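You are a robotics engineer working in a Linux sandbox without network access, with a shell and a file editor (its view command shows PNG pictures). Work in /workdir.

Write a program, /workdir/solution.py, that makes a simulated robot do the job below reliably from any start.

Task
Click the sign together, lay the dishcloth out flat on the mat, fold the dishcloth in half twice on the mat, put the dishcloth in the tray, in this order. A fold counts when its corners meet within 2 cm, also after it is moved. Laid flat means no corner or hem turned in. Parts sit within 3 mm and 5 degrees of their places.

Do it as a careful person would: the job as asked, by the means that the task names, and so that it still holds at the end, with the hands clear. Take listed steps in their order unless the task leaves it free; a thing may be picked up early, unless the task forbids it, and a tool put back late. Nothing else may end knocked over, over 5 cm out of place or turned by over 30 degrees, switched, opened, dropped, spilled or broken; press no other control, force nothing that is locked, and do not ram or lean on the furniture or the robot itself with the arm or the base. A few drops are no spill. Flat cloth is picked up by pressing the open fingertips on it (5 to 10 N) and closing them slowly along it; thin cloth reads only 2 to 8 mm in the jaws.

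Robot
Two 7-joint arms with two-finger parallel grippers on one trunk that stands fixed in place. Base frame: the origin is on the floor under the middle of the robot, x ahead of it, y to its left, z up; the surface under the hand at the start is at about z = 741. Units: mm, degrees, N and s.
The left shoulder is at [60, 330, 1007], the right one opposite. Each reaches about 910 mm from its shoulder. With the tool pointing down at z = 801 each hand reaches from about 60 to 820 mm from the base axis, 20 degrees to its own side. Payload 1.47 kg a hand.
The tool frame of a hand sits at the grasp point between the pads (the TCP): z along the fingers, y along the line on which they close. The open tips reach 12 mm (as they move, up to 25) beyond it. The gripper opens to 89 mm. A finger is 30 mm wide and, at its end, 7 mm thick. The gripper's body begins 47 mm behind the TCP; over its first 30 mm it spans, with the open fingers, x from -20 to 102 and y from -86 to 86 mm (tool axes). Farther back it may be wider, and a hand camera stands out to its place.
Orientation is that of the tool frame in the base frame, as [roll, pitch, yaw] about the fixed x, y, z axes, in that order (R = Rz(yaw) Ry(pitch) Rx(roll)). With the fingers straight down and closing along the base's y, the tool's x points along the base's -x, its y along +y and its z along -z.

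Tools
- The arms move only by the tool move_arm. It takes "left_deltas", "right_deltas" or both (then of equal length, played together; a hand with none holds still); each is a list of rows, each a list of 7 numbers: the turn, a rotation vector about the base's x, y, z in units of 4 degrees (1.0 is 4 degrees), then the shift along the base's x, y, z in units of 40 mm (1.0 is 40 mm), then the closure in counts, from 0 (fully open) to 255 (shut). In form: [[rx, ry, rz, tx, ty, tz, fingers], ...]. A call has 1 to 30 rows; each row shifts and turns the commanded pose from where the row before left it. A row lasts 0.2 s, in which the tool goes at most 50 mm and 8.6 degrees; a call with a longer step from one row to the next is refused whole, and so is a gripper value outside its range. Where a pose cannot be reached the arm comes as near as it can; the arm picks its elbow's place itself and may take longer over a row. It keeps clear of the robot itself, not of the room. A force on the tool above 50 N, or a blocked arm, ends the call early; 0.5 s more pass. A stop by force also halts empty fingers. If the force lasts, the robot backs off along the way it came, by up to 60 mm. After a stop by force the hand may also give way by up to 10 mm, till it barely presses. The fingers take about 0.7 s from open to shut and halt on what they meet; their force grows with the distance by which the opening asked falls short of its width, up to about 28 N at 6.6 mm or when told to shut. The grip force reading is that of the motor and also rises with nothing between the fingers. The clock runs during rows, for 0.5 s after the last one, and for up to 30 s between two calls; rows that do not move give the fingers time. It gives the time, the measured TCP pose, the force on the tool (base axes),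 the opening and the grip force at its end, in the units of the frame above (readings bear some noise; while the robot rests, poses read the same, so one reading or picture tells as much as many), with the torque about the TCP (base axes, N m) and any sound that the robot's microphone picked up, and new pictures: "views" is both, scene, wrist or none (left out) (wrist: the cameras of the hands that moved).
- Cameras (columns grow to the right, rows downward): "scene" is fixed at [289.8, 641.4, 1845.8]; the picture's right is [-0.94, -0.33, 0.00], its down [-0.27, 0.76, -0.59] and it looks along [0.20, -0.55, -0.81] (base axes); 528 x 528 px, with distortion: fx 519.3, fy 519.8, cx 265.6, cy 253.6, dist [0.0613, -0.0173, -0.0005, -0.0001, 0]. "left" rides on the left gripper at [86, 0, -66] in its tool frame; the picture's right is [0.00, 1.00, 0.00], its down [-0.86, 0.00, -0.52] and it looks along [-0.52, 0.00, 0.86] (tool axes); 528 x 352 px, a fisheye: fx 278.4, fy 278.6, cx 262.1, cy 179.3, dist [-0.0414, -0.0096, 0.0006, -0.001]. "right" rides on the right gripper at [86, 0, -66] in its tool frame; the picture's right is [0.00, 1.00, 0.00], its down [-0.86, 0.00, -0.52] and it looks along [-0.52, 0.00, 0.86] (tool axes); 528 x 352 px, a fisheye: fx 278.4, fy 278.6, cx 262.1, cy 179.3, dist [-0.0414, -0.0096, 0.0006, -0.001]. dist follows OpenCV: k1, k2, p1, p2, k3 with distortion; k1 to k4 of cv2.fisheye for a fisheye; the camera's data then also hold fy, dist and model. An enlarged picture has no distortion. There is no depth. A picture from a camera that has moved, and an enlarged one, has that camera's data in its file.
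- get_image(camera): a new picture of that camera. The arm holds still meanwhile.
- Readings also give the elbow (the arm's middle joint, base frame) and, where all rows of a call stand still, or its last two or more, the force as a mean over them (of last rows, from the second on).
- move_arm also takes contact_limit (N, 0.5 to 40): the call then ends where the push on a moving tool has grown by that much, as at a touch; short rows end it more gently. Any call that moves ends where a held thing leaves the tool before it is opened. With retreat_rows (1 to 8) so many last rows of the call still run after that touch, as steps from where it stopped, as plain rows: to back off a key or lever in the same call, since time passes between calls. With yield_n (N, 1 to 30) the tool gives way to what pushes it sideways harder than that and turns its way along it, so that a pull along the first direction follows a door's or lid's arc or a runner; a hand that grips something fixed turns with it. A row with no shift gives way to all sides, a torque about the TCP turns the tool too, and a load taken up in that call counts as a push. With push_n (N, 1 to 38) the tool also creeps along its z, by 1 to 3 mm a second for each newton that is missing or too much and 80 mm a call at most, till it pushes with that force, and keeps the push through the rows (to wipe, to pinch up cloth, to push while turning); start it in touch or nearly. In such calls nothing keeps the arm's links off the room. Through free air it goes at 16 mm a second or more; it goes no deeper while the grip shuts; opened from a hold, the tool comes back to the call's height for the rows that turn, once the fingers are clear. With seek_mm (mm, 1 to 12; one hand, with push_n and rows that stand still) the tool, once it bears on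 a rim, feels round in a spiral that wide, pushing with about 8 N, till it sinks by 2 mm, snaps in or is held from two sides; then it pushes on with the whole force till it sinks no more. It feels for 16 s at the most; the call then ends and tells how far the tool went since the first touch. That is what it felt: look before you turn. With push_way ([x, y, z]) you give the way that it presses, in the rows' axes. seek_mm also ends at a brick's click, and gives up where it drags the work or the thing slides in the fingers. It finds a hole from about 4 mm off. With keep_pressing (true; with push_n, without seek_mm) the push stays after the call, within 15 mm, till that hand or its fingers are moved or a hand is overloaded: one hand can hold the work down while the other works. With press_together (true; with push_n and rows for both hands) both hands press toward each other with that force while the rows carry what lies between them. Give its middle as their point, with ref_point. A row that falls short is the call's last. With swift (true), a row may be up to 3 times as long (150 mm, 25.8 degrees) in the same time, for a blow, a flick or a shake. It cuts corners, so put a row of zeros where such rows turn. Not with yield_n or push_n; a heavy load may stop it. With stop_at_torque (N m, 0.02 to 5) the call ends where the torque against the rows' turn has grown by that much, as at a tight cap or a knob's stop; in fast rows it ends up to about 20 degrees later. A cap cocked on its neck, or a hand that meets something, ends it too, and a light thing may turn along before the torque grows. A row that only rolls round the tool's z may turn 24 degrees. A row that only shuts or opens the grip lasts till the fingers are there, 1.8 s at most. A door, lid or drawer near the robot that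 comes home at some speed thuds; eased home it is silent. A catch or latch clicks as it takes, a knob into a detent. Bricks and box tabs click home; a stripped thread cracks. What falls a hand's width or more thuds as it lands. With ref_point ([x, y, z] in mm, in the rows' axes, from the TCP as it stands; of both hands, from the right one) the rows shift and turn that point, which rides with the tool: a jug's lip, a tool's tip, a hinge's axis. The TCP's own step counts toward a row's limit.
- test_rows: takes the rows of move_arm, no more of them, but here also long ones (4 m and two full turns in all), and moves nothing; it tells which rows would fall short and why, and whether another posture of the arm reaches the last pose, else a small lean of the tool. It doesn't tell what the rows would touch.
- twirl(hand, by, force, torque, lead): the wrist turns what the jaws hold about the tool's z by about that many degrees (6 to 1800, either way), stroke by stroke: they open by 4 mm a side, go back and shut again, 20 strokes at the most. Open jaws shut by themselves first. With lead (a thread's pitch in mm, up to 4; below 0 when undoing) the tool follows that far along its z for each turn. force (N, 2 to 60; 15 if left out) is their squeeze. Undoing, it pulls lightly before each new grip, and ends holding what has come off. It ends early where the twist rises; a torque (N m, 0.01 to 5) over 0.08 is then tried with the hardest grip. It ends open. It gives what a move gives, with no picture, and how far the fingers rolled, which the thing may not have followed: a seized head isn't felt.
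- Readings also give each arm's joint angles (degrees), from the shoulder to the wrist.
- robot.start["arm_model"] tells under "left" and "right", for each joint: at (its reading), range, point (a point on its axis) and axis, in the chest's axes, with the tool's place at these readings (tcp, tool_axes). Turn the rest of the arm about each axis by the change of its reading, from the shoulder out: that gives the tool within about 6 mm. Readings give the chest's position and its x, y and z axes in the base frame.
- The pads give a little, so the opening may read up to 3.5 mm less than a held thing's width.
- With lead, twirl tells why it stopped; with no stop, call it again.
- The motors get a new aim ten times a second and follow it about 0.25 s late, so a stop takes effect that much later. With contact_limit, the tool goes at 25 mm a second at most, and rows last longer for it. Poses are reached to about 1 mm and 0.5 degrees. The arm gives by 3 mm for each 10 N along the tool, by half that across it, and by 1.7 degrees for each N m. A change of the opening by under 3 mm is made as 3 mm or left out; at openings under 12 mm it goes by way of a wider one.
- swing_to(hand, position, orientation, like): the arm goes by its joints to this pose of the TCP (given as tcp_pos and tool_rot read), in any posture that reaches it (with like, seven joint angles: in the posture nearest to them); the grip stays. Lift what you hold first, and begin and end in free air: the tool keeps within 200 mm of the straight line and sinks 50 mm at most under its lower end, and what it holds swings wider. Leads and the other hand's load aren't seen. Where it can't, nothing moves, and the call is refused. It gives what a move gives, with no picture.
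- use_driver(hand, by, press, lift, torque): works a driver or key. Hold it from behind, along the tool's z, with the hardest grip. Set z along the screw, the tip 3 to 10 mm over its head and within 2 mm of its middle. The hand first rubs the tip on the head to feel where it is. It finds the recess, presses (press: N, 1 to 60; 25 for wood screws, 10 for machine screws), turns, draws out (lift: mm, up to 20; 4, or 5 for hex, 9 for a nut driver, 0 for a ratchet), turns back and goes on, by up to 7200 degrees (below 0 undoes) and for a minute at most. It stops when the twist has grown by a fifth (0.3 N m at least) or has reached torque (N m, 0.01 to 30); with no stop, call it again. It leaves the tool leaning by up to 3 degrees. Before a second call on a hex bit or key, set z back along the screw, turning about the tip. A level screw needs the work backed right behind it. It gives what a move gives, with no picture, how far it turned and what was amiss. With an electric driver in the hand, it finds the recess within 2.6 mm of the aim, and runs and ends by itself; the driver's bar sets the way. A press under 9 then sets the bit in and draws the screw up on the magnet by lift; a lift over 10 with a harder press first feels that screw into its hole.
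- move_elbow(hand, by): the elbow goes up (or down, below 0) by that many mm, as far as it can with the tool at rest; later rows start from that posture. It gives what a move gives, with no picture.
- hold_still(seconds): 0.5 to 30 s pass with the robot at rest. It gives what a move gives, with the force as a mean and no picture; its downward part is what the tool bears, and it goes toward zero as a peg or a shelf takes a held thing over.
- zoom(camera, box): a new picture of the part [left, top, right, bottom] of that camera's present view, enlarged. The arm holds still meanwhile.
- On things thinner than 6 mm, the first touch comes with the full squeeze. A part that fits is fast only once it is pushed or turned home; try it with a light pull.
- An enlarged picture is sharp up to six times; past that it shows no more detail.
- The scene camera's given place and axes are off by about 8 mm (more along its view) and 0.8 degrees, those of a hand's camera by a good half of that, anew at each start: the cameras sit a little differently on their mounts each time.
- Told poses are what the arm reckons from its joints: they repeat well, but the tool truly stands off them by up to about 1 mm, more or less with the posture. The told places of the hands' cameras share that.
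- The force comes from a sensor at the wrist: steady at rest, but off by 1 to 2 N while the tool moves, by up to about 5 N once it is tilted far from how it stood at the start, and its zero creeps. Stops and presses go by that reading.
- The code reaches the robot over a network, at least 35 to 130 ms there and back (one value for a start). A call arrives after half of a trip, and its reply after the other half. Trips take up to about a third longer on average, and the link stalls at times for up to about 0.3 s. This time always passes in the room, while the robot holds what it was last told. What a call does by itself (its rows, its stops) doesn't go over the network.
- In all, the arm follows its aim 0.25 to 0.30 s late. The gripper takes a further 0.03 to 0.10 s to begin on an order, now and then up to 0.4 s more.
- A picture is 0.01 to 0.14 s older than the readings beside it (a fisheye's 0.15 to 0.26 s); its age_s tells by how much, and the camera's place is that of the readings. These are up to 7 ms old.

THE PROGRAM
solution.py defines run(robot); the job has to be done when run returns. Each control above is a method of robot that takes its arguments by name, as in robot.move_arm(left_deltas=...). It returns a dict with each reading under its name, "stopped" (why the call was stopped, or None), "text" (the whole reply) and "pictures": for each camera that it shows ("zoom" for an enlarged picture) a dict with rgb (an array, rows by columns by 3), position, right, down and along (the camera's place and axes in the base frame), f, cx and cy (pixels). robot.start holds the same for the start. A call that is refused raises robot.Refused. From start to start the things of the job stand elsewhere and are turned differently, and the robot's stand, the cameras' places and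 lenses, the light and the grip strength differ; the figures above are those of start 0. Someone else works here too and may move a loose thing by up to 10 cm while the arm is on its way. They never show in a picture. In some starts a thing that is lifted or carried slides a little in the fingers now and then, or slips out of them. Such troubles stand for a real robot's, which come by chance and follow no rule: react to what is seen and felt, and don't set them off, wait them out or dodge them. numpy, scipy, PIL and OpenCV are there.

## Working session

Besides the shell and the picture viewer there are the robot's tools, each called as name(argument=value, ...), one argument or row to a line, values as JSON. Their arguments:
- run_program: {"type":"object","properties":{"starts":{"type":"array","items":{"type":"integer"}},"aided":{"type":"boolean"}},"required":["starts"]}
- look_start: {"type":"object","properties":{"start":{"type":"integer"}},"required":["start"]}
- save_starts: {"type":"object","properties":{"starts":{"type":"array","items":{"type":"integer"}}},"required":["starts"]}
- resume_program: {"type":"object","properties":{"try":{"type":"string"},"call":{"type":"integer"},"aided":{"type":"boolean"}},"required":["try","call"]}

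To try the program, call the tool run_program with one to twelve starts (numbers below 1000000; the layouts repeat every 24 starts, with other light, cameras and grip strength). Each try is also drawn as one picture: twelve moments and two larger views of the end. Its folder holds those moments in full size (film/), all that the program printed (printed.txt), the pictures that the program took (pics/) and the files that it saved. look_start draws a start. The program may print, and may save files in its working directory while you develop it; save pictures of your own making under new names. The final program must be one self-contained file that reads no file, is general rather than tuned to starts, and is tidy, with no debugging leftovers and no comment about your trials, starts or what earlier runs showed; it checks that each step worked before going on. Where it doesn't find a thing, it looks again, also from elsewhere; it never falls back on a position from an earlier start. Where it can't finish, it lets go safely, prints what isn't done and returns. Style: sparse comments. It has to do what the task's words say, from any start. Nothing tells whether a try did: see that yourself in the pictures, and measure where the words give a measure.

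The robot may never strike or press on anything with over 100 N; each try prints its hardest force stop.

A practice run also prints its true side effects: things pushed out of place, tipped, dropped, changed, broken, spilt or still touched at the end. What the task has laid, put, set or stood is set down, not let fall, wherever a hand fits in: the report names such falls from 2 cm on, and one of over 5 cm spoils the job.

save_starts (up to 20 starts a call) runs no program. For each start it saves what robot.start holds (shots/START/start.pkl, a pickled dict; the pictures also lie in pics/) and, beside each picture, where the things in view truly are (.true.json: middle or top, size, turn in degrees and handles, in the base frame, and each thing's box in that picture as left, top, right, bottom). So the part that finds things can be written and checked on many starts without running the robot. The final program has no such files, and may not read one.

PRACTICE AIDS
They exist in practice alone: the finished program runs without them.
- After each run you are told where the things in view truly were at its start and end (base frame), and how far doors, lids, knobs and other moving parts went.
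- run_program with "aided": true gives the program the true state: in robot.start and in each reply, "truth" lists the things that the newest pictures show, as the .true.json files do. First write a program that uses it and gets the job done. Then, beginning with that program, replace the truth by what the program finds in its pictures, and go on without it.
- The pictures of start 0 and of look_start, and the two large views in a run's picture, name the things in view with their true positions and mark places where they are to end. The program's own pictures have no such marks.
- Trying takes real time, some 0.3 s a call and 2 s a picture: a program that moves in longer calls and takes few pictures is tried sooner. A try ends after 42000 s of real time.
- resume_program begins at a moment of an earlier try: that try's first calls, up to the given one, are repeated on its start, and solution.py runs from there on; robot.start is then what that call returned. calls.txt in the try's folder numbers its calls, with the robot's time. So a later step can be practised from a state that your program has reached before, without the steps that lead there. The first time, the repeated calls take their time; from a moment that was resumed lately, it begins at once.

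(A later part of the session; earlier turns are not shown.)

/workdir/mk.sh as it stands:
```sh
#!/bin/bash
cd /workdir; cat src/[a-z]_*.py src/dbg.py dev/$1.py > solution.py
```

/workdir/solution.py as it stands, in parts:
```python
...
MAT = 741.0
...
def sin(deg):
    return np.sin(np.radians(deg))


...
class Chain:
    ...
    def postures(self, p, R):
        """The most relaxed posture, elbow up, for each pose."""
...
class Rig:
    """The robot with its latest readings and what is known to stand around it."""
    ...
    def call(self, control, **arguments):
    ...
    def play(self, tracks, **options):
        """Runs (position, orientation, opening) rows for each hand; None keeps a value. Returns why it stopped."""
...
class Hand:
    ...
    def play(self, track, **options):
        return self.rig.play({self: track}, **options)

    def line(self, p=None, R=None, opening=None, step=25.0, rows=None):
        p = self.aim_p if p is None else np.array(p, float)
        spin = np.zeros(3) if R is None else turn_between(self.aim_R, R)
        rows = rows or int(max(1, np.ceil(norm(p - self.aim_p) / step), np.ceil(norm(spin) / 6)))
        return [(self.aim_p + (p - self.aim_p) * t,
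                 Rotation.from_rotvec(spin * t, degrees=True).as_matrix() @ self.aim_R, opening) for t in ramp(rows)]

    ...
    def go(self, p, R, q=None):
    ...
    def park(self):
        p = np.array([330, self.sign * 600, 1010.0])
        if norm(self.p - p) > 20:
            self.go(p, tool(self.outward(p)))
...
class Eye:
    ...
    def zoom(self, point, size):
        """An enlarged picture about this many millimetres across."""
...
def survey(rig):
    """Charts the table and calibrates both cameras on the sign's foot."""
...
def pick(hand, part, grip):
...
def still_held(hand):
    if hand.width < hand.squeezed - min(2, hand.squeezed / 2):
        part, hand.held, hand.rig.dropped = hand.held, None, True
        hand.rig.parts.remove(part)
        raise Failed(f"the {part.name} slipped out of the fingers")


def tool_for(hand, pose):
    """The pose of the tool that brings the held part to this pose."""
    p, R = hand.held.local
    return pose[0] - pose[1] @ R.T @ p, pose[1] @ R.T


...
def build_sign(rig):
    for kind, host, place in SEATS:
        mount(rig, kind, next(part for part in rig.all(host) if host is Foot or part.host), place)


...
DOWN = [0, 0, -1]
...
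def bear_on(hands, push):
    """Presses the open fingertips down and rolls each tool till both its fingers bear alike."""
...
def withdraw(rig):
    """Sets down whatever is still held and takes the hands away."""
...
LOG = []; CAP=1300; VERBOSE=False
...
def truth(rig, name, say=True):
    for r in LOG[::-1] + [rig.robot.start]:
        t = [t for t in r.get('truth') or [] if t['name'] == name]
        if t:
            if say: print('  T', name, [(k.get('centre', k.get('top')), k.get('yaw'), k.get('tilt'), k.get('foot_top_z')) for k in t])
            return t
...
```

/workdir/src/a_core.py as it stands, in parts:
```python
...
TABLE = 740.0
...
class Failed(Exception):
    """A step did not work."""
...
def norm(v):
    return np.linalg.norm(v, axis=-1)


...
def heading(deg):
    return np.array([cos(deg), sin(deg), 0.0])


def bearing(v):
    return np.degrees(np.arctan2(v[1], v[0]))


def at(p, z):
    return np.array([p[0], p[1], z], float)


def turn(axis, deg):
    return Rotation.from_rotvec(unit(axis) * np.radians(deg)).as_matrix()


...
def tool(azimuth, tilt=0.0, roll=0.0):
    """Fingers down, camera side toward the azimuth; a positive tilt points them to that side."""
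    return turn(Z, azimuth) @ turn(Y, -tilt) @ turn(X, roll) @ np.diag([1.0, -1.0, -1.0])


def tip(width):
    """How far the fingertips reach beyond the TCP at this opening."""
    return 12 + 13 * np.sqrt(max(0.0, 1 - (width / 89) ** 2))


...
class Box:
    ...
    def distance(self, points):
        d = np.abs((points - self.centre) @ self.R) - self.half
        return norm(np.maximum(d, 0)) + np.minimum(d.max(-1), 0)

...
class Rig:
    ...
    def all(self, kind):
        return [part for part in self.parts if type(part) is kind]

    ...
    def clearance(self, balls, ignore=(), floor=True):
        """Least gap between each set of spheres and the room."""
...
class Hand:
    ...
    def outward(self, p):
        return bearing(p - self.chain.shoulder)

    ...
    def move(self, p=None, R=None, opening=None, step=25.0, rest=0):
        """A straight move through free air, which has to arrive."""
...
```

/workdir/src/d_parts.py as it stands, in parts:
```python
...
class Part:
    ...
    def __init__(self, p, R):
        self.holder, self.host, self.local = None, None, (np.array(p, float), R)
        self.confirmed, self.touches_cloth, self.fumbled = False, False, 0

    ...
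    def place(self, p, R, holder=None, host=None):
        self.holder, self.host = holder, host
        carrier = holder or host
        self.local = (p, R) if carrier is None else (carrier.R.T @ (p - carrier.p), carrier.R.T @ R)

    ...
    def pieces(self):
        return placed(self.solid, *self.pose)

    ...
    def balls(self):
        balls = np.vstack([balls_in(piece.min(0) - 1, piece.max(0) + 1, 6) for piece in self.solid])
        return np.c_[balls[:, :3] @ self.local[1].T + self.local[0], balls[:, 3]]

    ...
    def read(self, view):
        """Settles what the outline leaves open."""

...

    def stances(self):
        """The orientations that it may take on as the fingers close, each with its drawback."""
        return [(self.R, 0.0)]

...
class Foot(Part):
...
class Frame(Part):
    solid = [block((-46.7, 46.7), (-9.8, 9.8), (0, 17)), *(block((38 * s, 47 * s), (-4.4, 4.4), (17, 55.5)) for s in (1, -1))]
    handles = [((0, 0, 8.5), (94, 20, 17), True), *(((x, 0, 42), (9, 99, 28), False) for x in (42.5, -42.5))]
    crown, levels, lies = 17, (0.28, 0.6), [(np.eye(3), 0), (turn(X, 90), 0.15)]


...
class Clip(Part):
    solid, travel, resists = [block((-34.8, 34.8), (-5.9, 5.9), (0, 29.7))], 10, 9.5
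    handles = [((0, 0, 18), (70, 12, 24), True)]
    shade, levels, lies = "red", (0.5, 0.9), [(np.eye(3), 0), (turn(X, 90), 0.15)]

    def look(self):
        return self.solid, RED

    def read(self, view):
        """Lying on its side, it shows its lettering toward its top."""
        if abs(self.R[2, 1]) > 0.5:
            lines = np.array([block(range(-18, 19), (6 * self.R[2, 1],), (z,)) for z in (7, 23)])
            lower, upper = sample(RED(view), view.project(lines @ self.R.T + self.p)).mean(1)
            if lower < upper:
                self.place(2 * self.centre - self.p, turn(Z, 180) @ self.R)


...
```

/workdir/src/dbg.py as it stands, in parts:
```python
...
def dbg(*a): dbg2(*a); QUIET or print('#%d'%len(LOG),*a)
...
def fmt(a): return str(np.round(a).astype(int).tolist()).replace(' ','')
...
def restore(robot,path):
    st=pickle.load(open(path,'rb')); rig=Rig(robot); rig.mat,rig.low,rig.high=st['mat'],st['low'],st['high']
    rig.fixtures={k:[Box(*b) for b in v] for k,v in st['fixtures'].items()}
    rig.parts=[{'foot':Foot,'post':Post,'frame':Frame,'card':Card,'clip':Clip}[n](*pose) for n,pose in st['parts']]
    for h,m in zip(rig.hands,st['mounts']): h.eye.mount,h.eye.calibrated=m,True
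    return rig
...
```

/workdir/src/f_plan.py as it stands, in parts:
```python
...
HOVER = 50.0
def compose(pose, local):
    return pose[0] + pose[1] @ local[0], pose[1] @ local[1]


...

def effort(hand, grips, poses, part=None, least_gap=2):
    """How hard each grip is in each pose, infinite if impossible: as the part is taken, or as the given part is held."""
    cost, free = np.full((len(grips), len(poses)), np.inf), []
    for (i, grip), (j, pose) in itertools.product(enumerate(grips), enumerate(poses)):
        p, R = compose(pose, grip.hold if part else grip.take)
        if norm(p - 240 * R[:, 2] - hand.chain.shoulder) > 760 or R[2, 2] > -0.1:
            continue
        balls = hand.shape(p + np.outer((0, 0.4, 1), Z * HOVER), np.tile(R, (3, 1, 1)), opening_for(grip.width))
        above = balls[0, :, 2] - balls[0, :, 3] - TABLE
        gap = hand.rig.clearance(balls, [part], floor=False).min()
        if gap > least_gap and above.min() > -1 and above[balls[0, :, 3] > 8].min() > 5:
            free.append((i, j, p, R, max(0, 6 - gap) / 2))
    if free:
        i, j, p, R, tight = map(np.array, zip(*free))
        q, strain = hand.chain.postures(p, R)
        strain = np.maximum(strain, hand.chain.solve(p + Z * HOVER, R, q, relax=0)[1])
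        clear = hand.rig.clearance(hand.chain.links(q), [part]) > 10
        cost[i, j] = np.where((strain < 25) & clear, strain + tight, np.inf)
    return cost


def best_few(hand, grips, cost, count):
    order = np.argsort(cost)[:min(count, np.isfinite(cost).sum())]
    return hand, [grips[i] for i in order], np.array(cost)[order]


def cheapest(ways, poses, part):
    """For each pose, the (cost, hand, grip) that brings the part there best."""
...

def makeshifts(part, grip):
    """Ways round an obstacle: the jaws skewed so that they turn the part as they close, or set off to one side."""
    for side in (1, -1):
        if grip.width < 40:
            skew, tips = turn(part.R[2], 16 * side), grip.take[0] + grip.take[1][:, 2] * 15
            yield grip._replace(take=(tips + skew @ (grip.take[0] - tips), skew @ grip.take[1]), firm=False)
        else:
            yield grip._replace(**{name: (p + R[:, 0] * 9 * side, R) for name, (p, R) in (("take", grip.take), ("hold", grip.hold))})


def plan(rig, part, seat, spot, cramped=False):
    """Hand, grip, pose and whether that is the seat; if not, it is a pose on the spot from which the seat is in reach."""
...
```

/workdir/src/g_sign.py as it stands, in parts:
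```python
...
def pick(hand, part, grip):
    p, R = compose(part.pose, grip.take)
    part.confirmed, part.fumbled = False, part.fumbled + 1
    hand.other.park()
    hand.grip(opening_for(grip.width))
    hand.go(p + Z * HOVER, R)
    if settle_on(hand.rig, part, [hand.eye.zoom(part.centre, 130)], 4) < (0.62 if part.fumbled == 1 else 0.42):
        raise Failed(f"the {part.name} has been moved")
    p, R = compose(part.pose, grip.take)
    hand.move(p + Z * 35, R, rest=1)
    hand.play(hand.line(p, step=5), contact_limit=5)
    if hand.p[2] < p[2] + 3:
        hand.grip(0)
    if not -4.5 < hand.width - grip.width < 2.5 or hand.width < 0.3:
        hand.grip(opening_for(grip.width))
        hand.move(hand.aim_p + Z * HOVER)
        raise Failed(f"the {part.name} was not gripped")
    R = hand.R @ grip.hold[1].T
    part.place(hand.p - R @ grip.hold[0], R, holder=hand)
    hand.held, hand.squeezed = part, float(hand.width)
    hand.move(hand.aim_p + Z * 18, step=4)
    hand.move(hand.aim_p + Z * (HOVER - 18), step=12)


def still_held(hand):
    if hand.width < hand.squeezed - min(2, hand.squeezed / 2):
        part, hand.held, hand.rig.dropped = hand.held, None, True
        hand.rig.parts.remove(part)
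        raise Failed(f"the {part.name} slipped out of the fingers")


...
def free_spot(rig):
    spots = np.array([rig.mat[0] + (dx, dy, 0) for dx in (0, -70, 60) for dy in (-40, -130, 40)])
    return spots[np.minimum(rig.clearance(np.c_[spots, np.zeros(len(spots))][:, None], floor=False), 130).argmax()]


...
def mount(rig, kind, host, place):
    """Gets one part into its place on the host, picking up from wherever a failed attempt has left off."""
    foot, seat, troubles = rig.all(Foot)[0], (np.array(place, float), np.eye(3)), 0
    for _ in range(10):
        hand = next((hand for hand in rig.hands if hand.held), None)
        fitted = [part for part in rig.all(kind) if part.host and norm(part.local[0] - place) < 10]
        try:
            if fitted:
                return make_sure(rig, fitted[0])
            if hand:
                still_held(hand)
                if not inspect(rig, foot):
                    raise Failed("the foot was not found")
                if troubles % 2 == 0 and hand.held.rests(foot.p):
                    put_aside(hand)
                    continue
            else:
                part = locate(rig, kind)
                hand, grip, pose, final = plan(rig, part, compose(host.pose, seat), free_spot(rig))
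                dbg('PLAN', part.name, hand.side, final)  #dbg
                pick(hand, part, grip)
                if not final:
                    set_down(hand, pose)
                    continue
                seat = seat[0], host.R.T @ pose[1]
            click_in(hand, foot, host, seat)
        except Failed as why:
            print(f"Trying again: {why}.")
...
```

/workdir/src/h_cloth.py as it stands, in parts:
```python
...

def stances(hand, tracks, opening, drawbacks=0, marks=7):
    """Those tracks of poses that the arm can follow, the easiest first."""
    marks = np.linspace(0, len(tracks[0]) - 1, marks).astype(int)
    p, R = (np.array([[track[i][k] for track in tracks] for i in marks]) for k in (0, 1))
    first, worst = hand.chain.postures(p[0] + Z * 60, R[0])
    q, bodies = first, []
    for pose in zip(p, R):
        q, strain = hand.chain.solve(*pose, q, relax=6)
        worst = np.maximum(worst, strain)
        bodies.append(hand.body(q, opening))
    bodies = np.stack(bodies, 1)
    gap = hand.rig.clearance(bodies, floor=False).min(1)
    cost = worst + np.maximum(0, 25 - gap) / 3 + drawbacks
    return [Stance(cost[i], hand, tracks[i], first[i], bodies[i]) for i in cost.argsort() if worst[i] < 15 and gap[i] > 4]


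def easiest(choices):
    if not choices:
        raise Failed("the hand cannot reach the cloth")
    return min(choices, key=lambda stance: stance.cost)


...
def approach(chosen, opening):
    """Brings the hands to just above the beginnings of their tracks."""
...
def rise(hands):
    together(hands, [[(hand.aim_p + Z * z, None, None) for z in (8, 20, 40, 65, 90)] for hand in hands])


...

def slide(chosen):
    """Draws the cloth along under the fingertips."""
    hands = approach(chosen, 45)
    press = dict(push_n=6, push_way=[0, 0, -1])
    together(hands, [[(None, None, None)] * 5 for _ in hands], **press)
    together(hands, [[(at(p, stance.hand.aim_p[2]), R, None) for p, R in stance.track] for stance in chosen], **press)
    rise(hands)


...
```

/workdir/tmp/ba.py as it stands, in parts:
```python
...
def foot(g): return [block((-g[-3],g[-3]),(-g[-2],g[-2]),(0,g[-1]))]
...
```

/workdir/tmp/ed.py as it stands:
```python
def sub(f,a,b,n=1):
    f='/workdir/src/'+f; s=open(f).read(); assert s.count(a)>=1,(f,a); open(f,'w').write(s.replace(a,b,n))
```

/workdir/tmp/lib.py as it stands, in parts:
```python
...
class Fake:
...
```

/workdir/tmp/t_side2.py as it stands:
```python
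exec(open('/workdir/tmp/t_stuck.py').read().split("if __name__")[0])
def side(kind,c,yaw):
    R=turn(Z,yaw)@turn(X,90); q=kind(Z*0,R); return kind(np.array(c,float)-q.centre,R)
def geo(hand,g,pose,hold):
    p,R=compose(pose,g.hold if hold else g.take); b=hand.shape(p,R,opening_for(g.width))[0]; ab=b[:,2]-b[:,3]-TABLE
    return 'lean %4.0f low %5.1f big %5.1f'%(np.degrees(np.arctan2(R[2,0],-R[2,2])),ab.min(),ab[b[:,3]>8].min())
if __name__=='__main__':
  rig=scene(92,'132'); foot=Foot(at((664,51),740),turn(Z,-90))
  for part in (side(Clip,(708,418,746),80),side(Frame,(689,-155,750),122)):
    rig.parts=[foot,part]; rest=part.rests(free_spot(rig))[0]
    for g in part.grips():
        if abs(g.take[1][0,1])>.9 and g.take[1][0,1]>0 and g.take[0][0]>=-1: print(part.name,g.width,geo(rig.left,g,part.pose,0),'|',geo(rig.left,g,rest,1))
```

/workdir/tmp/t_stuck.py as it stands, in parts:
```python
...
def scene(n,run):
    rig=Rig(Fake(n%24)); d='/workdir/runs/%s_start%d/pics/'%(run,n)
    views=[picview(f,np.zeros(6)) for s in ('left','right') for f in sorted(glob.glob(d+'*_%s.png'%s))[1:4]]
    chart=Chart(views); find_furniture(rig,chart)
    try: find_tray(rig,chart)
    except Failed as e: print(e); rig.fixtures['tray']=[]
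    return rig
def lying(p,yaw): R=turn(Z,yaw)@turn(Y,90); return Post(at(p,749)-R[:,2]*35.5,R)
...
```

View /workdir/tmp/a.png

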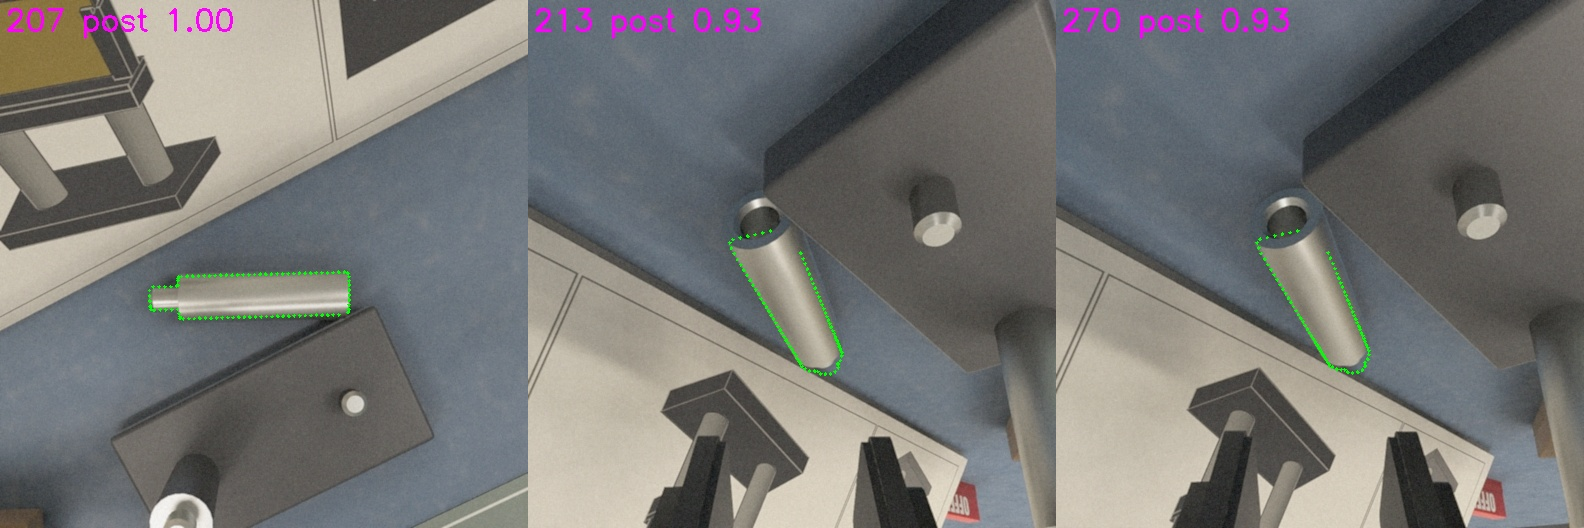

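```bash
cd /workdir; cp -r src tmp/src_132; cat > tmp/e1.py <<'P'
exec(open('/workdir/tmp/ed.py').read())
sub('d_parts.py','*(((x, 0, 42), (9, 99, 28), False)','*(((x, 0, 42), (9, 99, 99), False)')
sub('d_parts.py','handles = [((0, 0, 18), (70, 12, 24), True)]','handles = [((0, 0, 18), (70, 12, 99), True), ((0, 0, 15), (99, 99, 30), False)]')
sub('d_parts.py','self.confirmed, self.touches_cloth, self.fumbled = False, False, 0','self.confirmed, self.touches_cloth, self.fumbled, self.missed = False, False, 0, 0')
sub('d_parts.py','''    def stances(self):
        """The orientations''','''    def shifts(self, spot):
        """Poses in which a toppled part lies with its top toward the robot, so that a hand can stand it up."""
        spins = [turn(Z, yaw - bearing(self.R[:, 2])) for yaw in range(135, 226, 15) if abs(self.R[2, 2]) < 0.5]
        return [(at(spot, self.centre[2] + 1) + spin @ (self.p - self.centre), spin @ self.R) for spin in spins]

    def stances(self):
        """The orientations''')
s=open('/workdir/src/f_plan.py').read()
a=s.index('def makeshifts')
s=s[:a]+'''def plan(rig, part, seat, spot):
    """Hand, grip, pose and whether that is the seat or only a step toward it on the spot; None if no hand can take the part."""
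    seats, rests = [(seat[0], seat[1] @ turn(Z, spin)) for spin in part.spins], part.rests(spot)
    grips = part.grips()
    costs = [effort(hand, grips, [part.pose])[:, 0] + [grip.drawback for grip in grips] for hand in rig.hands]

    def takes(suitable, count):
        return [best_few(hand, grips, np.where(suitable, cost, np.inf), count) for hand, cost in zip(rig.hands, costs)]

    plans = [(*way, pose, True) for way, pose in zip(cheapest(takes([grip.firm for grip in grips], 20), seats, part), seats)]
    if min(way[0] for way in plans) > 9 and rests:
        finals = [grip for grip in type(part)(*rests[0]).grips() if grip.firm and grip.drawback < 2]
        onward = [best_few(hand, finals, effort(hand, finals, seats, part).min(1) + [grip.drawback for grip in finals], 4)
                  for hand in rig.hands]
        first = cheapest(takes([rests[0][1][2] @ grip.hold[1][:, 2] < -0.45 for grip in grips], 8), rests, part)
        for (cost, hand, grip), then, pose in zip(first, cheapest(onward, rests, part), rests):
            plans.append((0.6 * (cost + then[0]) + 5, hand, grip, pose, False))
    if min(way[0] for way in plans) > 25 and rests:
        shifts = part.shifts(spot)
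        plans += [(25 + cost, hand, grip, pose, False) for (cost, hand, grip), pose in zip(cheapest(takes(True, 8), shifts, part), shifts)]
    best = min(plans, key=lambda way: way[0])
    return best[1:] if best[0] < 60 else None


def way_out(rig, part, spot):
    """The stance in which the nearly shut fingertips, pressing on the part, draw it to where it lies freer."""
    shifts = np.array([heading(yaw) * length for yaw in range(0, 360, 15) for length in (45, 85, 125)])
    steps = np.linspace(0, shifts, 13).swapaxes(0, 1)
    gaps = rig.clearance(part.balls() + np.pad(steps, ((0, 0), (0, 0), (0, 1)))[:, :, None], [part], floor=False)
    ends = part.centre + shifts
    merit = np.minimum(gaps[:, -1], 70) - norm(ends - spot) / 4
    possible = (gaps.min(1) > np.minimum(gaps[:, 0], 6) - 1.5) & ((ends[:, :2] > rig.low + 60) & (ends[:, :2] < rig.high - 60)).all(1)
    top = at(part.pieces()[0].mean(0), part.pieces()[0][:, 2].max() + 3)
    length = bearing(part.R[:, 2 if type(part) is Post else 0])
    tools = [(tool(length + spin, tilt, roll), abs(tilt) / 10 + abs(roll) / 6)
             for spin in (0, 180) for tilt in (0, 25, -25, 45) for roll in (0, 20, -20, 35, -35)]
    for i in sorted(np.flatnonzero(possible), key=lambda i: -merit[i])[:6]:
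        tracks = [[(top + step - R[:, 2] * tip(10) + Z * 15 * abs(R[2, 0]), R) for step in steps[i]] for R, _ in tools]
        choices = [stance for hand in rig.hands for stance in stances(hand, tracks, 10, np.array([cost for _, cost in tools]), 4, [part])]
        if choices:
            return easiest(choices)
    raise Failed(f"no hand can get at the {part.name}")
'''
s=s.replace('part=None, least_gap=2)','part=None)').replace('gap > least_gap','gap > 2')
open('/workdir/src/f_plan.py','w').write(s)
sub('h_cloth.py','drawbacks=0, marks=7):','drawbacks=0, marks=7, ignore=()):')
sub('h_cloth.py','gap = hand.rig.clearance(bodies, floor=False).min(1)','gap = hand.rig.clearance(bodies, ignore, floor=False).min(1)')
sub('h_cloth.py','''def slide(chosen):
    """Draws the cloth along under the fingertips."""
    hands = approach(chosen, 45)''','''def slide(chosen, opening=45):
    """Draws what lies under the fingertips along."""
    hands = approach(chosen, opening)''')
sub('g_sign.py','''        hand.move(hand.aim_p + Z * HOVER)
        raise Failed(f"the {part.name} was not gripped")''','''        hand.move(hand.aim_p + Z * HOVER)
        part.missed += 1
        raise Failed(f"the {part.name} was not gripped")''')
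sub('g_sign.py','''        part, hand.held, hand.rig.dropped = hand.held, None, True
        hand.rig.parts.remove(part)
''','''        part, hand.held, hand.rig.dropped = hand.held, None, True
        part.place(at(part.p, TABLE), turn(Z, hand.outward(part.p) + 90))
''')
sub('g_sign.py','''                hand, grip, pose, final = plan(rig, part, compose(host.pose, seat), free_spot(rig))
''','''                way = part.missed < 2 and plan(rig, part, compose(host.pose, seat), free_spot(rig))
                if not way:
                    part.confirmed, part.missed = False, 0
                    stance = way_out(rig, part, free_spot(rig))
                    dbg('DRAG', part.name, stance.hand.side, stance.cost, fmt(part.centre), fmt(stance.track[-1][0] - stance.track[0][0]), fmt(stance.track[0][1] * 100))  #dbg
                    slide([stance], 10)
                    part.place(part.p + stance.track[-1][0] - stance.track[0][0], part.R)
                    continue
                hand, grip, pose, final = way
''')
sub('g_sign.py','    for _ in range(10):\n        hand = next','    for _ in range(14):\n        hand = next')
P
python tmp/e1.py; cat > tmp/t_drop.py <<'P'
exec(open('/workdir/tmp/t_side2.py').read().split("if __name__=='__main__':\n  rig")[0])
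import sys,time
def load(n):
    rig=restore(Fake(n%24),'/workdir/states/%d.pkl'%n); rig.parts=rig.all(Foot); return rig
def story(rig,part,seat):
    out=[]
    for _ in range(6):
        spot=free_spot(rig); w=plan(rig,part,seat,spot)
        if w:
            out.append(w[0].side[0]+('F' if w[3] else 'U' if w[2][1][2,2]>.8 else 'L')+'%d'%w[1].width)
            if w[3]: return out
            part.place(*w[2])
        else:
            try: s=way_out(rig,part,spot)
            except Failed: return out+['STUCK']
            d=s.track[-1][0]-s.track[0][0]; part.place(part.p+d,part.R); out.append('drag%s c%.0f'%(fmt(d[:2]),s.cost))
    return out+['LOOP']
if __name__=='__main__':
  rng=np.random.default_rng(int(sys.argv[2])); names=sorted(int(f.split('/')[-1][:-4]) for f in glob.glob('/workdir/states/*.pkl') if f.split('/')[-1][:-4].isdigit())
  for k in range(int(sys.argv[1])):
    n=rng.choice(names); rig=load(n); foot=rig.parts[0]; kind=(Post,Post,Frame,Clip)[k%4]
    while True:
        c=foot.p+rng.normal(size=3)*(60,120,0); yaw=rng.uniform(0,360)
        part=lying(c,yaw) if kind is Post else side(kind,at(c,750 if kind is Frame else 746),yaw)
        g=rig.clearance(part.balls()[None],floor=False)[0]
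        if g>-2 and rig.fixtures['leaflet'][0].distance(part.centre)<rig.fixtures['leaflet'][1].distance(part.centre)-110 and (kind is not Post or g<25): break
    seat=compose(foot.pose,(np.array({Post:(32,0,14),Frame:(0,0,74),Clip:(0,0,141)}[kind],float),np.eye(3)))
    rig.parts.append(part); t=time.time(); print(n,part.name,fmt(part.centre-foot.p),round(yaw),'gap',round(g),story(rig,part,seat),round(time.time()-t),flush=True)
P
ls states; timeout 550 python tmp/t_drop.py 32 0
```

```text
72.pkl
73.pkl
74.pkl
75.pkl
76.pkl
77.pkl
78.pkl
79.pkl
80.pkl
81.pkl
82.pkl
83.pkl
85.pkl
86.pkl
87.pkl
89.pkl
90.pkl
91.pkl
94.pkl
95.pkl
91 post [256,80,8] 108 gap -1 ['STUCK'] 2
85 post [220,-93,8] 273 gap 5 ['STUCK'] 3
95 frame [248,196,10] 20 gap 5 ['STUCK'] 2
74 clip [249,167,5] 274 gap 5 ['STUCK'] 2
```

```bash
cd /workdir; sed -i "s/rig.fixtures\['leaflet'\]\[0\].distance(part.centre)<rig.fixtures\['leaflet'\]\[1\].distance(part.centre)-110/rig.fixtures['leaflet'][1].distance(part.centre)<rig.fixtures['leaflet'][0].distance(part.centre)-150/" tmp/t_drop.py; export OMP_NUM_THREADS=1 OPENBLAS_NUM_THREADS=1; (timeout 250 python tmp/t_drop.py 28 0 > tmp/o1.txt 2>&1 & timeout 250 python tmp/t_drop.py 28 1 > tmp/o2.txt 2>&1; wait); cat tmp/o1.txt tmp/o2.txt | sort -k2,2
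```

```text
72 clip [-7,254,6] 280 gap 32 ['lU70', 'rF12'] 1
73 clip [-18,-97,6] 9 gap 22 ['rU70', 'lF12'] 1
73 clip [-28,-121,6] 71 gap 28 ['rL30', 'rU70', 'lF12'] 2
73 clip [16,-169,6] 34 gap 24 ['rL70', 'rU70', 'lF12'] 2
75 clip [16,-132,6] 77 gap 13 ['rL70', 'lU70', 'rF12'] 2
78 clip [28,-124,6] 302 gap 33 ['rU70', 'lF12'] 1
80 clip [-8,-92,6] 211 gap 8 ['rL30', 'rU70', 'lF12'] 2
81 clip [-23,-131,6] 336 gap 52 ['rU70', 'rF12'] 1
86 clip [-29,167,7] 188 gap 4 ['lU70', 'lF12'] 1
87 clip [-14,-76,5] 339 gap -1 ['lU70', 'lF12'] 1
87 clip [-64,-42,5] 268 gap 20 ['lU70', 'lF12'] 1
87 clip [21,-145,5] 21 gap 38 ['rU70', 'lF12'] 1
89 clip [-55,-75,5] 224 gap -1 ['rL30', 'rU70', 'lF12'] 2
95 clip [62,21,6] 251 gap 4 ['drag[0,-125] c9', 'rU70', 'lF12'] 2
72 frame [3,240,10] 283 gap 4 ['lU9', 'rF20'] 1
73 frame [-47,-31,10] 101 gap -1 ['rL17', 'lL17', 'lL17', 'lL17', 'lL17', 'lL17', 'LOOP'] 5
76 frame [47,101,10] 87 gap 0 ['lL17', 'lL17', 'lL17', 'lL17', 'lL17', 'lL17', 'LOOP'] 5
77 frame [-116,-29,10] 257 gap 51 ['rL17', 'rL17', 'rL17', 'rL17', 'rL17', 'rL17', 'LOOP'] 6
77 frame [23,-105,10] 88 gap 1 ['rL17', 'rL17', 'rL17', 'rL17', 'rL17', 'rL17', 'LOOP'] 6
81 frame [46,-198,10] 174 gap -1 ['rU9', 'rF20'] 1
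82 frame [-121,54,10] 271 gap 64 ['lL17', 'lL17', 'lL17', 'lL17', 'lL17', 'lL17', 'LOOP'] 5
82 frame [31,-137,10] 343 gap 10 ['rL17', 'rL17', 'rL17', 'rL17', 'rL17', 'rL17', 'LOOP'] 6
83 frame [47,179,10] 116 gap 6 ['lL17', 'rL17', 'rL17', 'rL17', 'rL17', 'rL17', 'LOOP'] 5
85 frame [-7,-168,9] 132 gap 18 ['rL17', 'lU9', 'rF20'] 2
89 frame [-82,3,9] 122 gap 7 ['lU9', 'lF20'] 1
90 frame [-50,281,10] 195 gap 86 ['lU9', 'lF20'] 1
94 frame [-30,163,10] 183 gap 6 ['lU9', 'lF20'] 1
95 frame [10,-257,10] 250 gap 39 ['lU9', 'lF20'] 1
73 post [44,97,9] 140 gap 9 ['lF18'] 0
74 post [-46,171,8] 124 gap 12 ['lL71', 'rF18'] 3
74 post [-53,120,8] 24 gap 18 ['lF18'] 1
75 post [-64,105,9] 15 gap 24 ['lF18'] 1
76 post [-64,45,9] 90 gap 21 ['lF18'] 1
77 post [-60,-77,9] 211 gap 3 ['lF18'] 1
78 post [34,219,9] 342 gap 25 ['lL18', 'lF18'] 2
78 post [35,-80,9] 217 gap 15 ['lF18'] 0
79 post [39,80,9] 165 gap 17 ['lL18', 'lF18'] 2
81 post [49,40,9] 112 gap 5 ['lL71', 'rF18'] 3
81 post [53,82,9] 135 gap 10 ['lF18'] 1
82 post [27,-64,9] 198 gap -1 ['drag[-88,-88] c14', 'lF18'] 2
83 post [-52,74,9] 347 gap 6 ['lL18', 'lF18'] 2
83 post [55,128,9] 292 gap 23 ['lF18'] 0
85 post [13,-121,8] 49 gap 19 ['lF18'] 1
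85 post [19,-98,8] 69 gap 9 ['rF18'] 1
86 post [-11,-101,10] 248 gap 11 ['rF18'] 1
86 post [-39,103,10] 292 gap 7 ['drag[-88,-88] c6', 'rF18'] 2
86 post [41,120,10] 180 gap 1 ['lF18'] 0
87 post [-21,103,8] 301 gap 15 ['lF18'] 1
87 post [50,-71,8] 45 gap 16 ['lL18', 'rF18'] 3
90 post [-73,24,9] 31 gap 14 ['lF18'] 1
91 post [50,144,8] 293 gap 25 ['lF18'] 0
91 post [6,-89,8] 247 gap -1 ['rF18'] 1
91 post [65,-35,8] 253 gap 12 ['lF18'] 0
94 post [15,-90,9] 149 gap 12 ['rF18'] 1
95 post [-42,-88,9] 227 gap 1 ['rF18'] 1
95 post [-47,10,9] 274 gap 8 ['rL71', 'rF18'] 3
```

```bash
cd /workdir; cat > tmp/e1.py <<'P'
exec(open('/workdir/tmp/ed.py').read())
sub('f_plan.py','''        first = cheapest(takes([rests[0][1][2] @ grip.hold[1][:, 2] < -0.45 for grip in grips], 8), rests, part)
''','''        rise = np.array([rests[0][1][2] @ grip.hold[1] for grip in grips])
        first = cheapest(takes((rise[:, 0] > -0.7) & (rise[:, 2] < -0.45), 8), rests, part)
''')
P
python tmp/e1.py; export OMP_NUM_THREADS=1 OPENBLAS_NUM_THREADS=1; (timeout 250 python tmp/t_drop.py 60 0 > tmp/o1.txt 2>&1 & timeout 250 python tmp/t_drop.py 60 1 > tmp/o2.txt 2>&1; wait); cat tmp/o1.txt tmp/o2.txt | grep -E "frame|STUCK|LOOP|drag"| sort -k2,2
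cat > tmp/t_9293.py <<'P'
exec(open('/workdir/tmp/t_drop.py').read().split("if __name__=='__main__':\n  rng")[0])
for n,post,others in ((92,lying((790,-133),11),[Frame(at((681,-186),740),turn(Z,-6))]),(93,lying((733,-127),-174),[Frame(at((787,-276),740),turn(Z,92))]),(93,lying((715,35),66),[])):
    rig=scene(n,'132'); foot=Foot(at((665,50),740),turn(Z,-90)); rig.parts=[foot,post]+others
    print(n,story(rig,post,compose(foot.pose,(np.array((32,0,14.)),np.eye(3)))))
P
python tmp/t_9293.py
```

```text
95 clip [62,21,6] 251 gap 4 ['drag[0,-125] c9', 'rU70', 'lF12'] 2
72 frame [3,240,10] 283 gap 4 ['lU9', 'rF20'] 1
73 frame [-47,-31,10] 101 gap -1 ['rL17', 'lL17', 'lL17', 'lL17', 'lL17', 'lL17', 'LOOP'] 5
73 frame [-69,-206,10] 95 gap 97 ['rL17', 'rL17', 'rL17', 'rL17', 'rL17', 'rL17', 'LOOP'] 6
73 frame [-90,163,10] 56 gap 20 ['lL17', 'lL17', 'lL17', 'lL17', 'lL17', 'lL17', 'LOOP'] 5
75 frame [-20,-141,10] 150 gap 13 ['rL17', 'rL17', 'rL17', 'rL17', 'rL17', 'rL17', 'LOOP'] 6
75 frame [-80,43,10] 235 gap 8 ['lL17', 'rL17', 'rL17', 'rL17', 'rL17', 'rL17', 'LOOP'] 6
76 frame [47,101,10] 87 gap 0 ['lL17', 'lL17', 'lL17', 'lL17', 'lL17', 'lL17', 'LOOP'] 5
77 frame [-116,-29,10] 257 gap 51 ['rL17', 'rL17', 'rL17', 'rL17', 'rL17', 'rL17', 'LOOP'] 6
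77 frame [-23,-143,10] 26 gap 43 ['rL17', 'lL17', 'lL17', 'lL17', 'lL17', 'lL17', 'LOOP'] 5
77 frame [23,-105,10] 88 gap 1 ['rL17', 'rL17', 'rL17', 'rL17', 'rL17', 'rL17', 'LOOP'] 6
81 frame [-165,-128,10] 113 gap 129 ['lU9', 'rF20'] 1
81 frame [-49,-116,10] 261 gap 16 ['lU9', 'rF20'] 1
81 frame [46,-198,10] 174 gap -1 ['rU9', 'rF20'] 1
82 frame [-121,54,10] 271 gap 64 ['lL17', 'lL17', 'lL17', 'lL17', 'lL17', 'lL17', 'LOOP'] 6
82 frame [31,-137,10] 343 gap 10 ['rL17', 'rL17', 'rL17', 'rL17', 'rL17', 'rL17', 'LOOP'] 5
82 frame [43,-50,10] 226 gap 0 ['drag[-32,-121] c10', 'rL17', 'rL17', 'rL17', 'rL17', 'rL17', 'LOOP'] 6
83 frame [-88,-68,10] 264 gap 28 ['rL17', 'rL17', 'rL17', 'rL17', 'rL17', 'rL17', 'LOOP'] 6
83 frame [47,179,10] 116 gap 6 ['lL17', 'rL17', 'rL17', 'rL17', 'rL17', 'rL17', 'LOOP'] 5
85 frame [-119,-156,9] 298 gap 100 ['lU9', 'lF20'] 2
85 frame [-7,-168,9] 132 gap 18 ['rL17', 'lU9', 'rF20'] 3
89 frame [-64,168,9] 99 gap 24 ['lU9', 'lF20'] 1
89 frame [-82,3,9] 122 gap 7 ['lU9', 'lF20'] 1
90 frame [-50,281,10] 195 gap 86 ['lU9', 'lF20'] 1
91 frame [-107,-44,9] 153 gap 25 ['lU9', 'lF20'] 1
94 frame [-107,155,10] 157 gap 25 ['lU9', 'lF20'] 1
94 frame [-145,-143,10] 167 gap 98 ['rU9', 'lF20'] 2
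94 frame [-30,163,10] 183 gap 6 ['lU9', 'lF20'] 1
94 frame [-86,254,10] 207 gap 6 ['lU9', 'lF20'] 1
94 frame [-97,-66,10] 227 gap 20 ['lU9', 'lF20'] 2
95 frame [10,-257,10] 250 gap 39 ['rU9', 'lF20'] 1
79 post [55,-34,9] 58 gap 3 ['drag[-62,-108] c13', 'lF18'] 2
82 post [27,-64,9] 198 gap -1 ['drag[-88,-88] c14', 'lF18'] 1
86 post [-39,103,10] 292 gap 7 ['drag[-88,-88] c6', 'rF18'] 2
92 ['drag[42,-74] c9', 'rL18', 'lF18']
93 ['rL18', 'rF18']
93 ['drag[0,-125] c8', 'rL18', 'lF18']
```

```bash
cd /workdir; cat > tmp/t_dbg.py <<'P'
exec(open('/workdir/tmp/t_drop.py').read().split("if __name__=='__main__':\n  rng")[0])
rig=load(77); foot=rig.parts[0]; spot=free_spot(rig); print(spot,rig.mat,foot.p)
part=side(Frame,at(spot,751),270); rig.parts.append(part); print(part.R[:,2])
seat=compose(foot.pose,(np.array((0,0,74.)),np.eye(3))); rests=part.rests(spot); grips=part.grips()
for hand in rig.hands:
    c=effort(hand,grips,[part.pose])[:,0]
    rise = np.array([rests[0][1][2] @ grip.hold[1] for grip in grips]); ok=(rise[:, 0] > -0.7) & (rise[:, 2] < -0.45)
    g=[g for g,o in zip(grips,ok) if o]
    print(hand.side,c[ok].round(),rise[ok,0].round(2)); print(effort(hand,g,rests,part).round())
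    finals=[grip for grip in Frame(*rests[0]).grips() if grip.firm and grip.drawback<2]; print(effort(hand,finals,[seat],part).min())
P
python tmp/t_dbg.py
```

```text
[440. -88. 741.] (array([440., -48., 741.]), np.float64(0.0)) [665.24  49.48 740.  ]
[-1.  0.  0.]
left [inf  2. inf inf  1.  1.  2.  1. inf inf  2.  1.] [-0.64 -0.5   0.5   0.64  0.77  0.87 -0.64 -0.5   0.5   0.64  0.77  0.87]
[[ 1.  4.  4.  1.  1.  0.  0. inf inf inf  0.  1.]
 [ 1.  2.  3.  1.  0.  0.  0.  2. inf  1.  0.  0.]
 [ 1.  1.  1.  1.  1.  1.  1. inf inf  1.  1.  1.]
 [ 2.  3.  3. inf  1.  1.  1. inf inf inf  1.  1.]
 [ 2.  1.  0.  2. inf inf inf inf inf inf inf  1.]
 [ 2.  0.  0.  1. inf inf inf inf inf inf inf  1.]
 [ 2.  5.  3.  1.  1.  0. inf inf inf  0.  0.  1.]
 [ 1.  4.  2.  1.  0.  0.  1. inf  1.  0.  0.  1.]
 [ 1.  2. inf  1.  1.  1.  2. inf  6.  1.  1.  1.]
 [ 2.  2. inf inf  1.  1. inf inf inf  1.  1.  1.]
 [ 2.  0. inf inf inf  1. inf inf inf  5.  1.  1.]
 [ 1.  0.  0.  2. inf 11. inf inf inf inf inf  2.]]
inf
right [ 1.  1. inf inf  3.  3.  1.  1. inf inf  2. inf] [-0.64 -0.5   0.5   0.64  0.77  0.87 -0.64 -0.5   0.5   0.64  0.77  0.87]
[[ 0.  0.  1.  2.  7.  3.  1.  0.  0.  0.  0.  0.]
 [ 0.  0.  1.  2.  6.  4.  1.  0.  0.  0.  0.  0.]
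 [ 1.  1.  1. inf  9.  4.  1.  1.  1.  3. inf  2.]
 [ 1.  1.  1.  3.  2.  3.  2.  1.  1.  3. inf  2.]
 [ 1.  1.  2.  1.  1.  1.  2.  1.  1.  3. inf  2.]
 [ 1.  1.  2.  1.  1.  1. inf  1.  1.  3. inf  3.]
 [ 0.  0.  1.  3. 12.  2.  1.  0.  0.  0.  0.  0.]
 [ 0.  0.  1.  3.  7.  2.  1.  0.  0.  0.  0.  0.]
 [ 1.  1.  1.  3.  6.  3.  1.  1.  1.  1. inf  4.]
 [ 1.  1.  2.  3.  2.  3.  2.  1.  1.  1. inf  4.]
 [ 1.  1.  2.  1.  2.  1.  2.  1.  1.  1.  9.  4.]
 [ 1.  1.  2.  1.  2. inf  2.  1.  1. inf inf  4.]]
inf
```

```bash
cd /workdir; sed -i "s/rig.parts=rig.all(Foot); return rig/rig.parts=rig.all(Foot); rig.fixtures.pop('sign',0); return rig/" tmp/t_drop.py; export OMP_NUM_THREADS=1 OPENBLAS_NUM_THREADS=1; (timeout 280 python tmp/t_drop.py 100 0 > tmp/o1.txt 2>&1 & timeout 280 python tmp/t_drop.py 100 1 > tmp/o2.txt 2>&1; wait); cat tmp/o1.txt tmp/o2.txt | wc -l; cat tmp/o1.txt tmp/o2.txt | grep -E "STUCK|LOOP|drag|rror"| sort -k2,2; cat dev/e69.py; cat dev/e70.py
```

```text
200
95 clip [62,21,6] 251 gap 4 ['drag[0,-125] c9', 'rU70', 'lF12'] 2
75 post [68,109,9] 94 gap -2 ['drag[-22,-82] c9', 'lL71', 'rF18'] 3
77 post [-7,90,9] 88 gap -2 ['drag[-125,0] c9', 'lF18'] 2
86 post [-39,103,10] 292 gap 7 ['drag[-88,-88] c6', 'rF18'] 2
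def run(robot):
    global QUIET; c=CFG; QUIET=True
    rig=recall(robot); keep(rig); rig.left_to_do=collections.defaultdict(int,{"putting the cloth in the tray":0})
    line=[l for l in open('/workdir/dev/cfgs.txt') if l.startswith(('%d '%rig.layout,'* '))][0].split(' ',1)[1].strip(); dbg2('CFG',line)
    c.update(eval('dict(%s)'%line))
    try: do_cloth(rig)
    except (Failed,Hopeless) as why: print('FAILED',why); peek(rig,'end')
```

```bash
cd /workdir; python - <<'P'
import json,glob
for f in glob.glob('shots/0/pics/*scene*.true.json'):
    j=json.load(open(f)); j=j if isinstance(j,list) else next(v for v in j.values() if isinstance(v,list))
    for t in j: print({k:v for k,v in t.items() if k not in('box',)})
P
grep -h "card" runs/132_start90/log.txt | head; cat runs/132_start90/printed.txt | head -20
```

```text
{'name': 'card frame', 'centre': [678.0, -317.0, 769.0], 'size': [94.0, 20.0, 56.0], 'yaw': -164.0, 'tilt': 1, 'foot_top_z': [740.0, 797.0]}
{'name': 'offer card', 'centre': [693.0, 149.0, 778.0], 'size': [84.0, 2.0, 60.0], 'yaw': -87.0, 'tilt': 4, 'foot_top_z': [748.0, 808.0]}
{'name': 'header clip', 'centre': [689.0, 272.0, 755.0], 'size': [70.0, 12.0, 30.0], 'yaw': 82.0, 'tilt': 0, 'foot_top_z': [740.0, 770.0]}
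{'name': 'sign post', 'centre': [685.0, -209.0, 749.0], 'size': [18.0, 18.0, 71.0], 'yaw': 176.0, 'tilt': 90, 'foot_top_z': [740.0, 758.0]}
{'name': 'sign post', 'centre': [670.0, -111.0, 749.0], 'size': [18.0, 18.0, 71.0], 'yaw': 98.0, 'tilt': 90, 'foot_top_z': [740.0, 758.0]}
{'name': 'dishcloth', 'centre': [458.0, 253.0, 739.0], 'corners': [[691.0, 315.0, 741.0], [316.0, 462.0, 741.0], [277.0, 180.0, 719.0], [592.0, 52.0, 742.0]], 'top_z': 744.0, 'own_corners': [[316.0, 462.0, 741.0], [273.0, 199.0, 674.0], [592.0, 52.0, 742.0], [691.0, 315.0, 741.0]], 'lies_open': 1.0}
{'name': 'mat', 'top': [490.0, -100.0, 741.0], 'size': [460.0, 330.0], 'yaw': -90.0}
{'name': 'show tray', 'top': [545.0, -543.0, 744.0], 'size': [177.0, 264.0], 'yaw': -80.0}
#92 near cloth card 110.0 False
#92  rec m6 card True [0.91 0.9  0.91] [764. 291. 778.]
#243 PLAN card left True
#249   meas m49 card sup 0.98 [765.6 290.2 778. ] d [ 1.3 -1.2 -0. ] [-0.6 -2.8 -0.2]
#262   meas m50 card sup 0.88 [716.2 147.8 910.8] d [ 0.5 -0.6 -1. ] [ 0.7 -0.5 -0.1]
#269 card 0 0 left [ 0.18  0.26 -1.91] [ 0.1 -0.4  0.5]
#283   meas m57 card sup 0.94 [715.4 148.1 859.2] d [-0.1 -0.1 -2. ] [-1.5 -0.   0.2]
#283 check card 0.94 -2.0
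#306   meas m63 card sup 0.99 [713.5 151.3 860.2] d [-0.6  0.2 -1. ] [-0.1 -0.3 -0.4]
Done.
```

```bash
cd /workdir; cat > dev/e71.py <<'P'
_click=click_in; DROPPED=set()
def click_in(hand,foot,host,seat):
    part=hand.held; rig=hand.rig
    if part.name in ('post','frame','clip') and part.name not in DROPPED:
        DROPPED.add(part.name); rng=np.random.default_rng(int(abs(foot.p[0]*1000+len(DROPPED))))
        p,R=tool_for(hand,compose(host.pose,seat)); hand.other.park()
        off=np.array([rng.uniform(10,55),rng.choice((-1,1))*rng.uniform(20,90),50]) if part.name=='post' else np.array([rng.uniform(-80,20),rng.choice((-1,1))*rng.uniform(70,140),40])
        R=turn(Z,rng.uniform(-25,25))@turn(Y,-12)@R
        with contextlib.suppress(Failed): hand.go(p+Z*60,R); hand.move(p+off+Z*10)
        hand.grip(60); hand.play([(None,None,None)]*4); hand.move(hand.aim_p+Z*30); hand.grip(0)
        rig.call('get_image',camera='scene'); dbg('TESTDROP',part.name,[(t['centre'],t['yaw'],t['tilt']) for t in truth(rig,{'post':'sign post','frame':'card frame','clip':'header clip'}[part.name],False)],fmt(foot.p))
        still_held(hand)
    _click(hand,foot,host,seat)
def card_test(rig):
    card=rig.all(Card)[0]; spot=free_spot(rig)
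    hand,grip,pose,final=plan(rig,card,(spot+Z*60,turn(Z,90)),spot); pick(hand,card,grip)
    p,R=tool_for(hand,pose); hand.go(p,R); hand.move(p-Z*35,turn(Y,-30)@R); hand.grip(60); hand.play([(None,None,None)]*5); hand.move(hand.aim_p+Z*60); hand.held=None; rig.parts.remove(card)
    for push,tilt,roll in ((3,0,0),(8,0,0),(15,0,0),(25,0,0),(8,20,0),(8,0,1),(15,0,-1)):
        hand.park(); rig.call('get_image',camera='scene'); t=truth(rig,'offer card',False)[0]; print('card',t['centre'],t['yaw'],t['tilt'])
        c=at(t['centre'],MAT); ways=[]
        for spin in (0,180):
            R=tool(t['yaw']+spin,tilt,roll); ways.append((hand.chain.postures(c-R[:,2]*tip(76),R)[1][0],R))
        R=min(ways,key=lambda w:w[0])[1]; p=c-R[:,2]*tip(76)+Z*15*sin(tilt)
        hand.grip(76); hand.go(p+Z*50,R); hand.move(p+Z*4,step=10,rest=2)
        if roll==0 and tilt==0: bear_on([hand],push)
        else: hand.play([(None,None,None)]*8,push_n=push,push_way=DOWN)
        hand.play([(None,None,w) for w in (72,68,64,60,56,52,48,48,48,48)],push_n=push,push_way=DOWN); w0=hand.width
        hand.eye.zoom(c,140)
        hand.play(hand.line(hand.aim_p+Z*25,step=4)+[(None,None,None)]*3); hand.eye.zoom(c,140); t=truth(rig,'offer card',False)[0]
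        print('push',push,tilt,roll,'w',w0,hand.width,t['centre'],t['tilt'])
        hand.play(hand.line(hand.aim_p-Z*18,step=4)); hand.grip(85); hand.move(hand.aim_p+Z*60)
def run(robot):
    rig=Rig(robot); survey(rig)
    try:
        if abs(rig.mat[0][0]-490)<10 and abs(rig.mat[0][1]+100)<10 and rig.all(Card)[0].p[1]<165: return card_test(rig)
        build_sign(rig); print('SIGN OK',len(LOG))
    except (Failed,Hopeless) as why: print('STOPPED',why,len(LOG))
    withdraw(rig)
P
./mk.sh e71; python -c "import ast;ast.parse(open('solution.py').read())"; rm -rf runs/132*/pics.bak; df -h . | tail -1
```

```text
/dev/vda        252G  3.9G   78G   5% /
```

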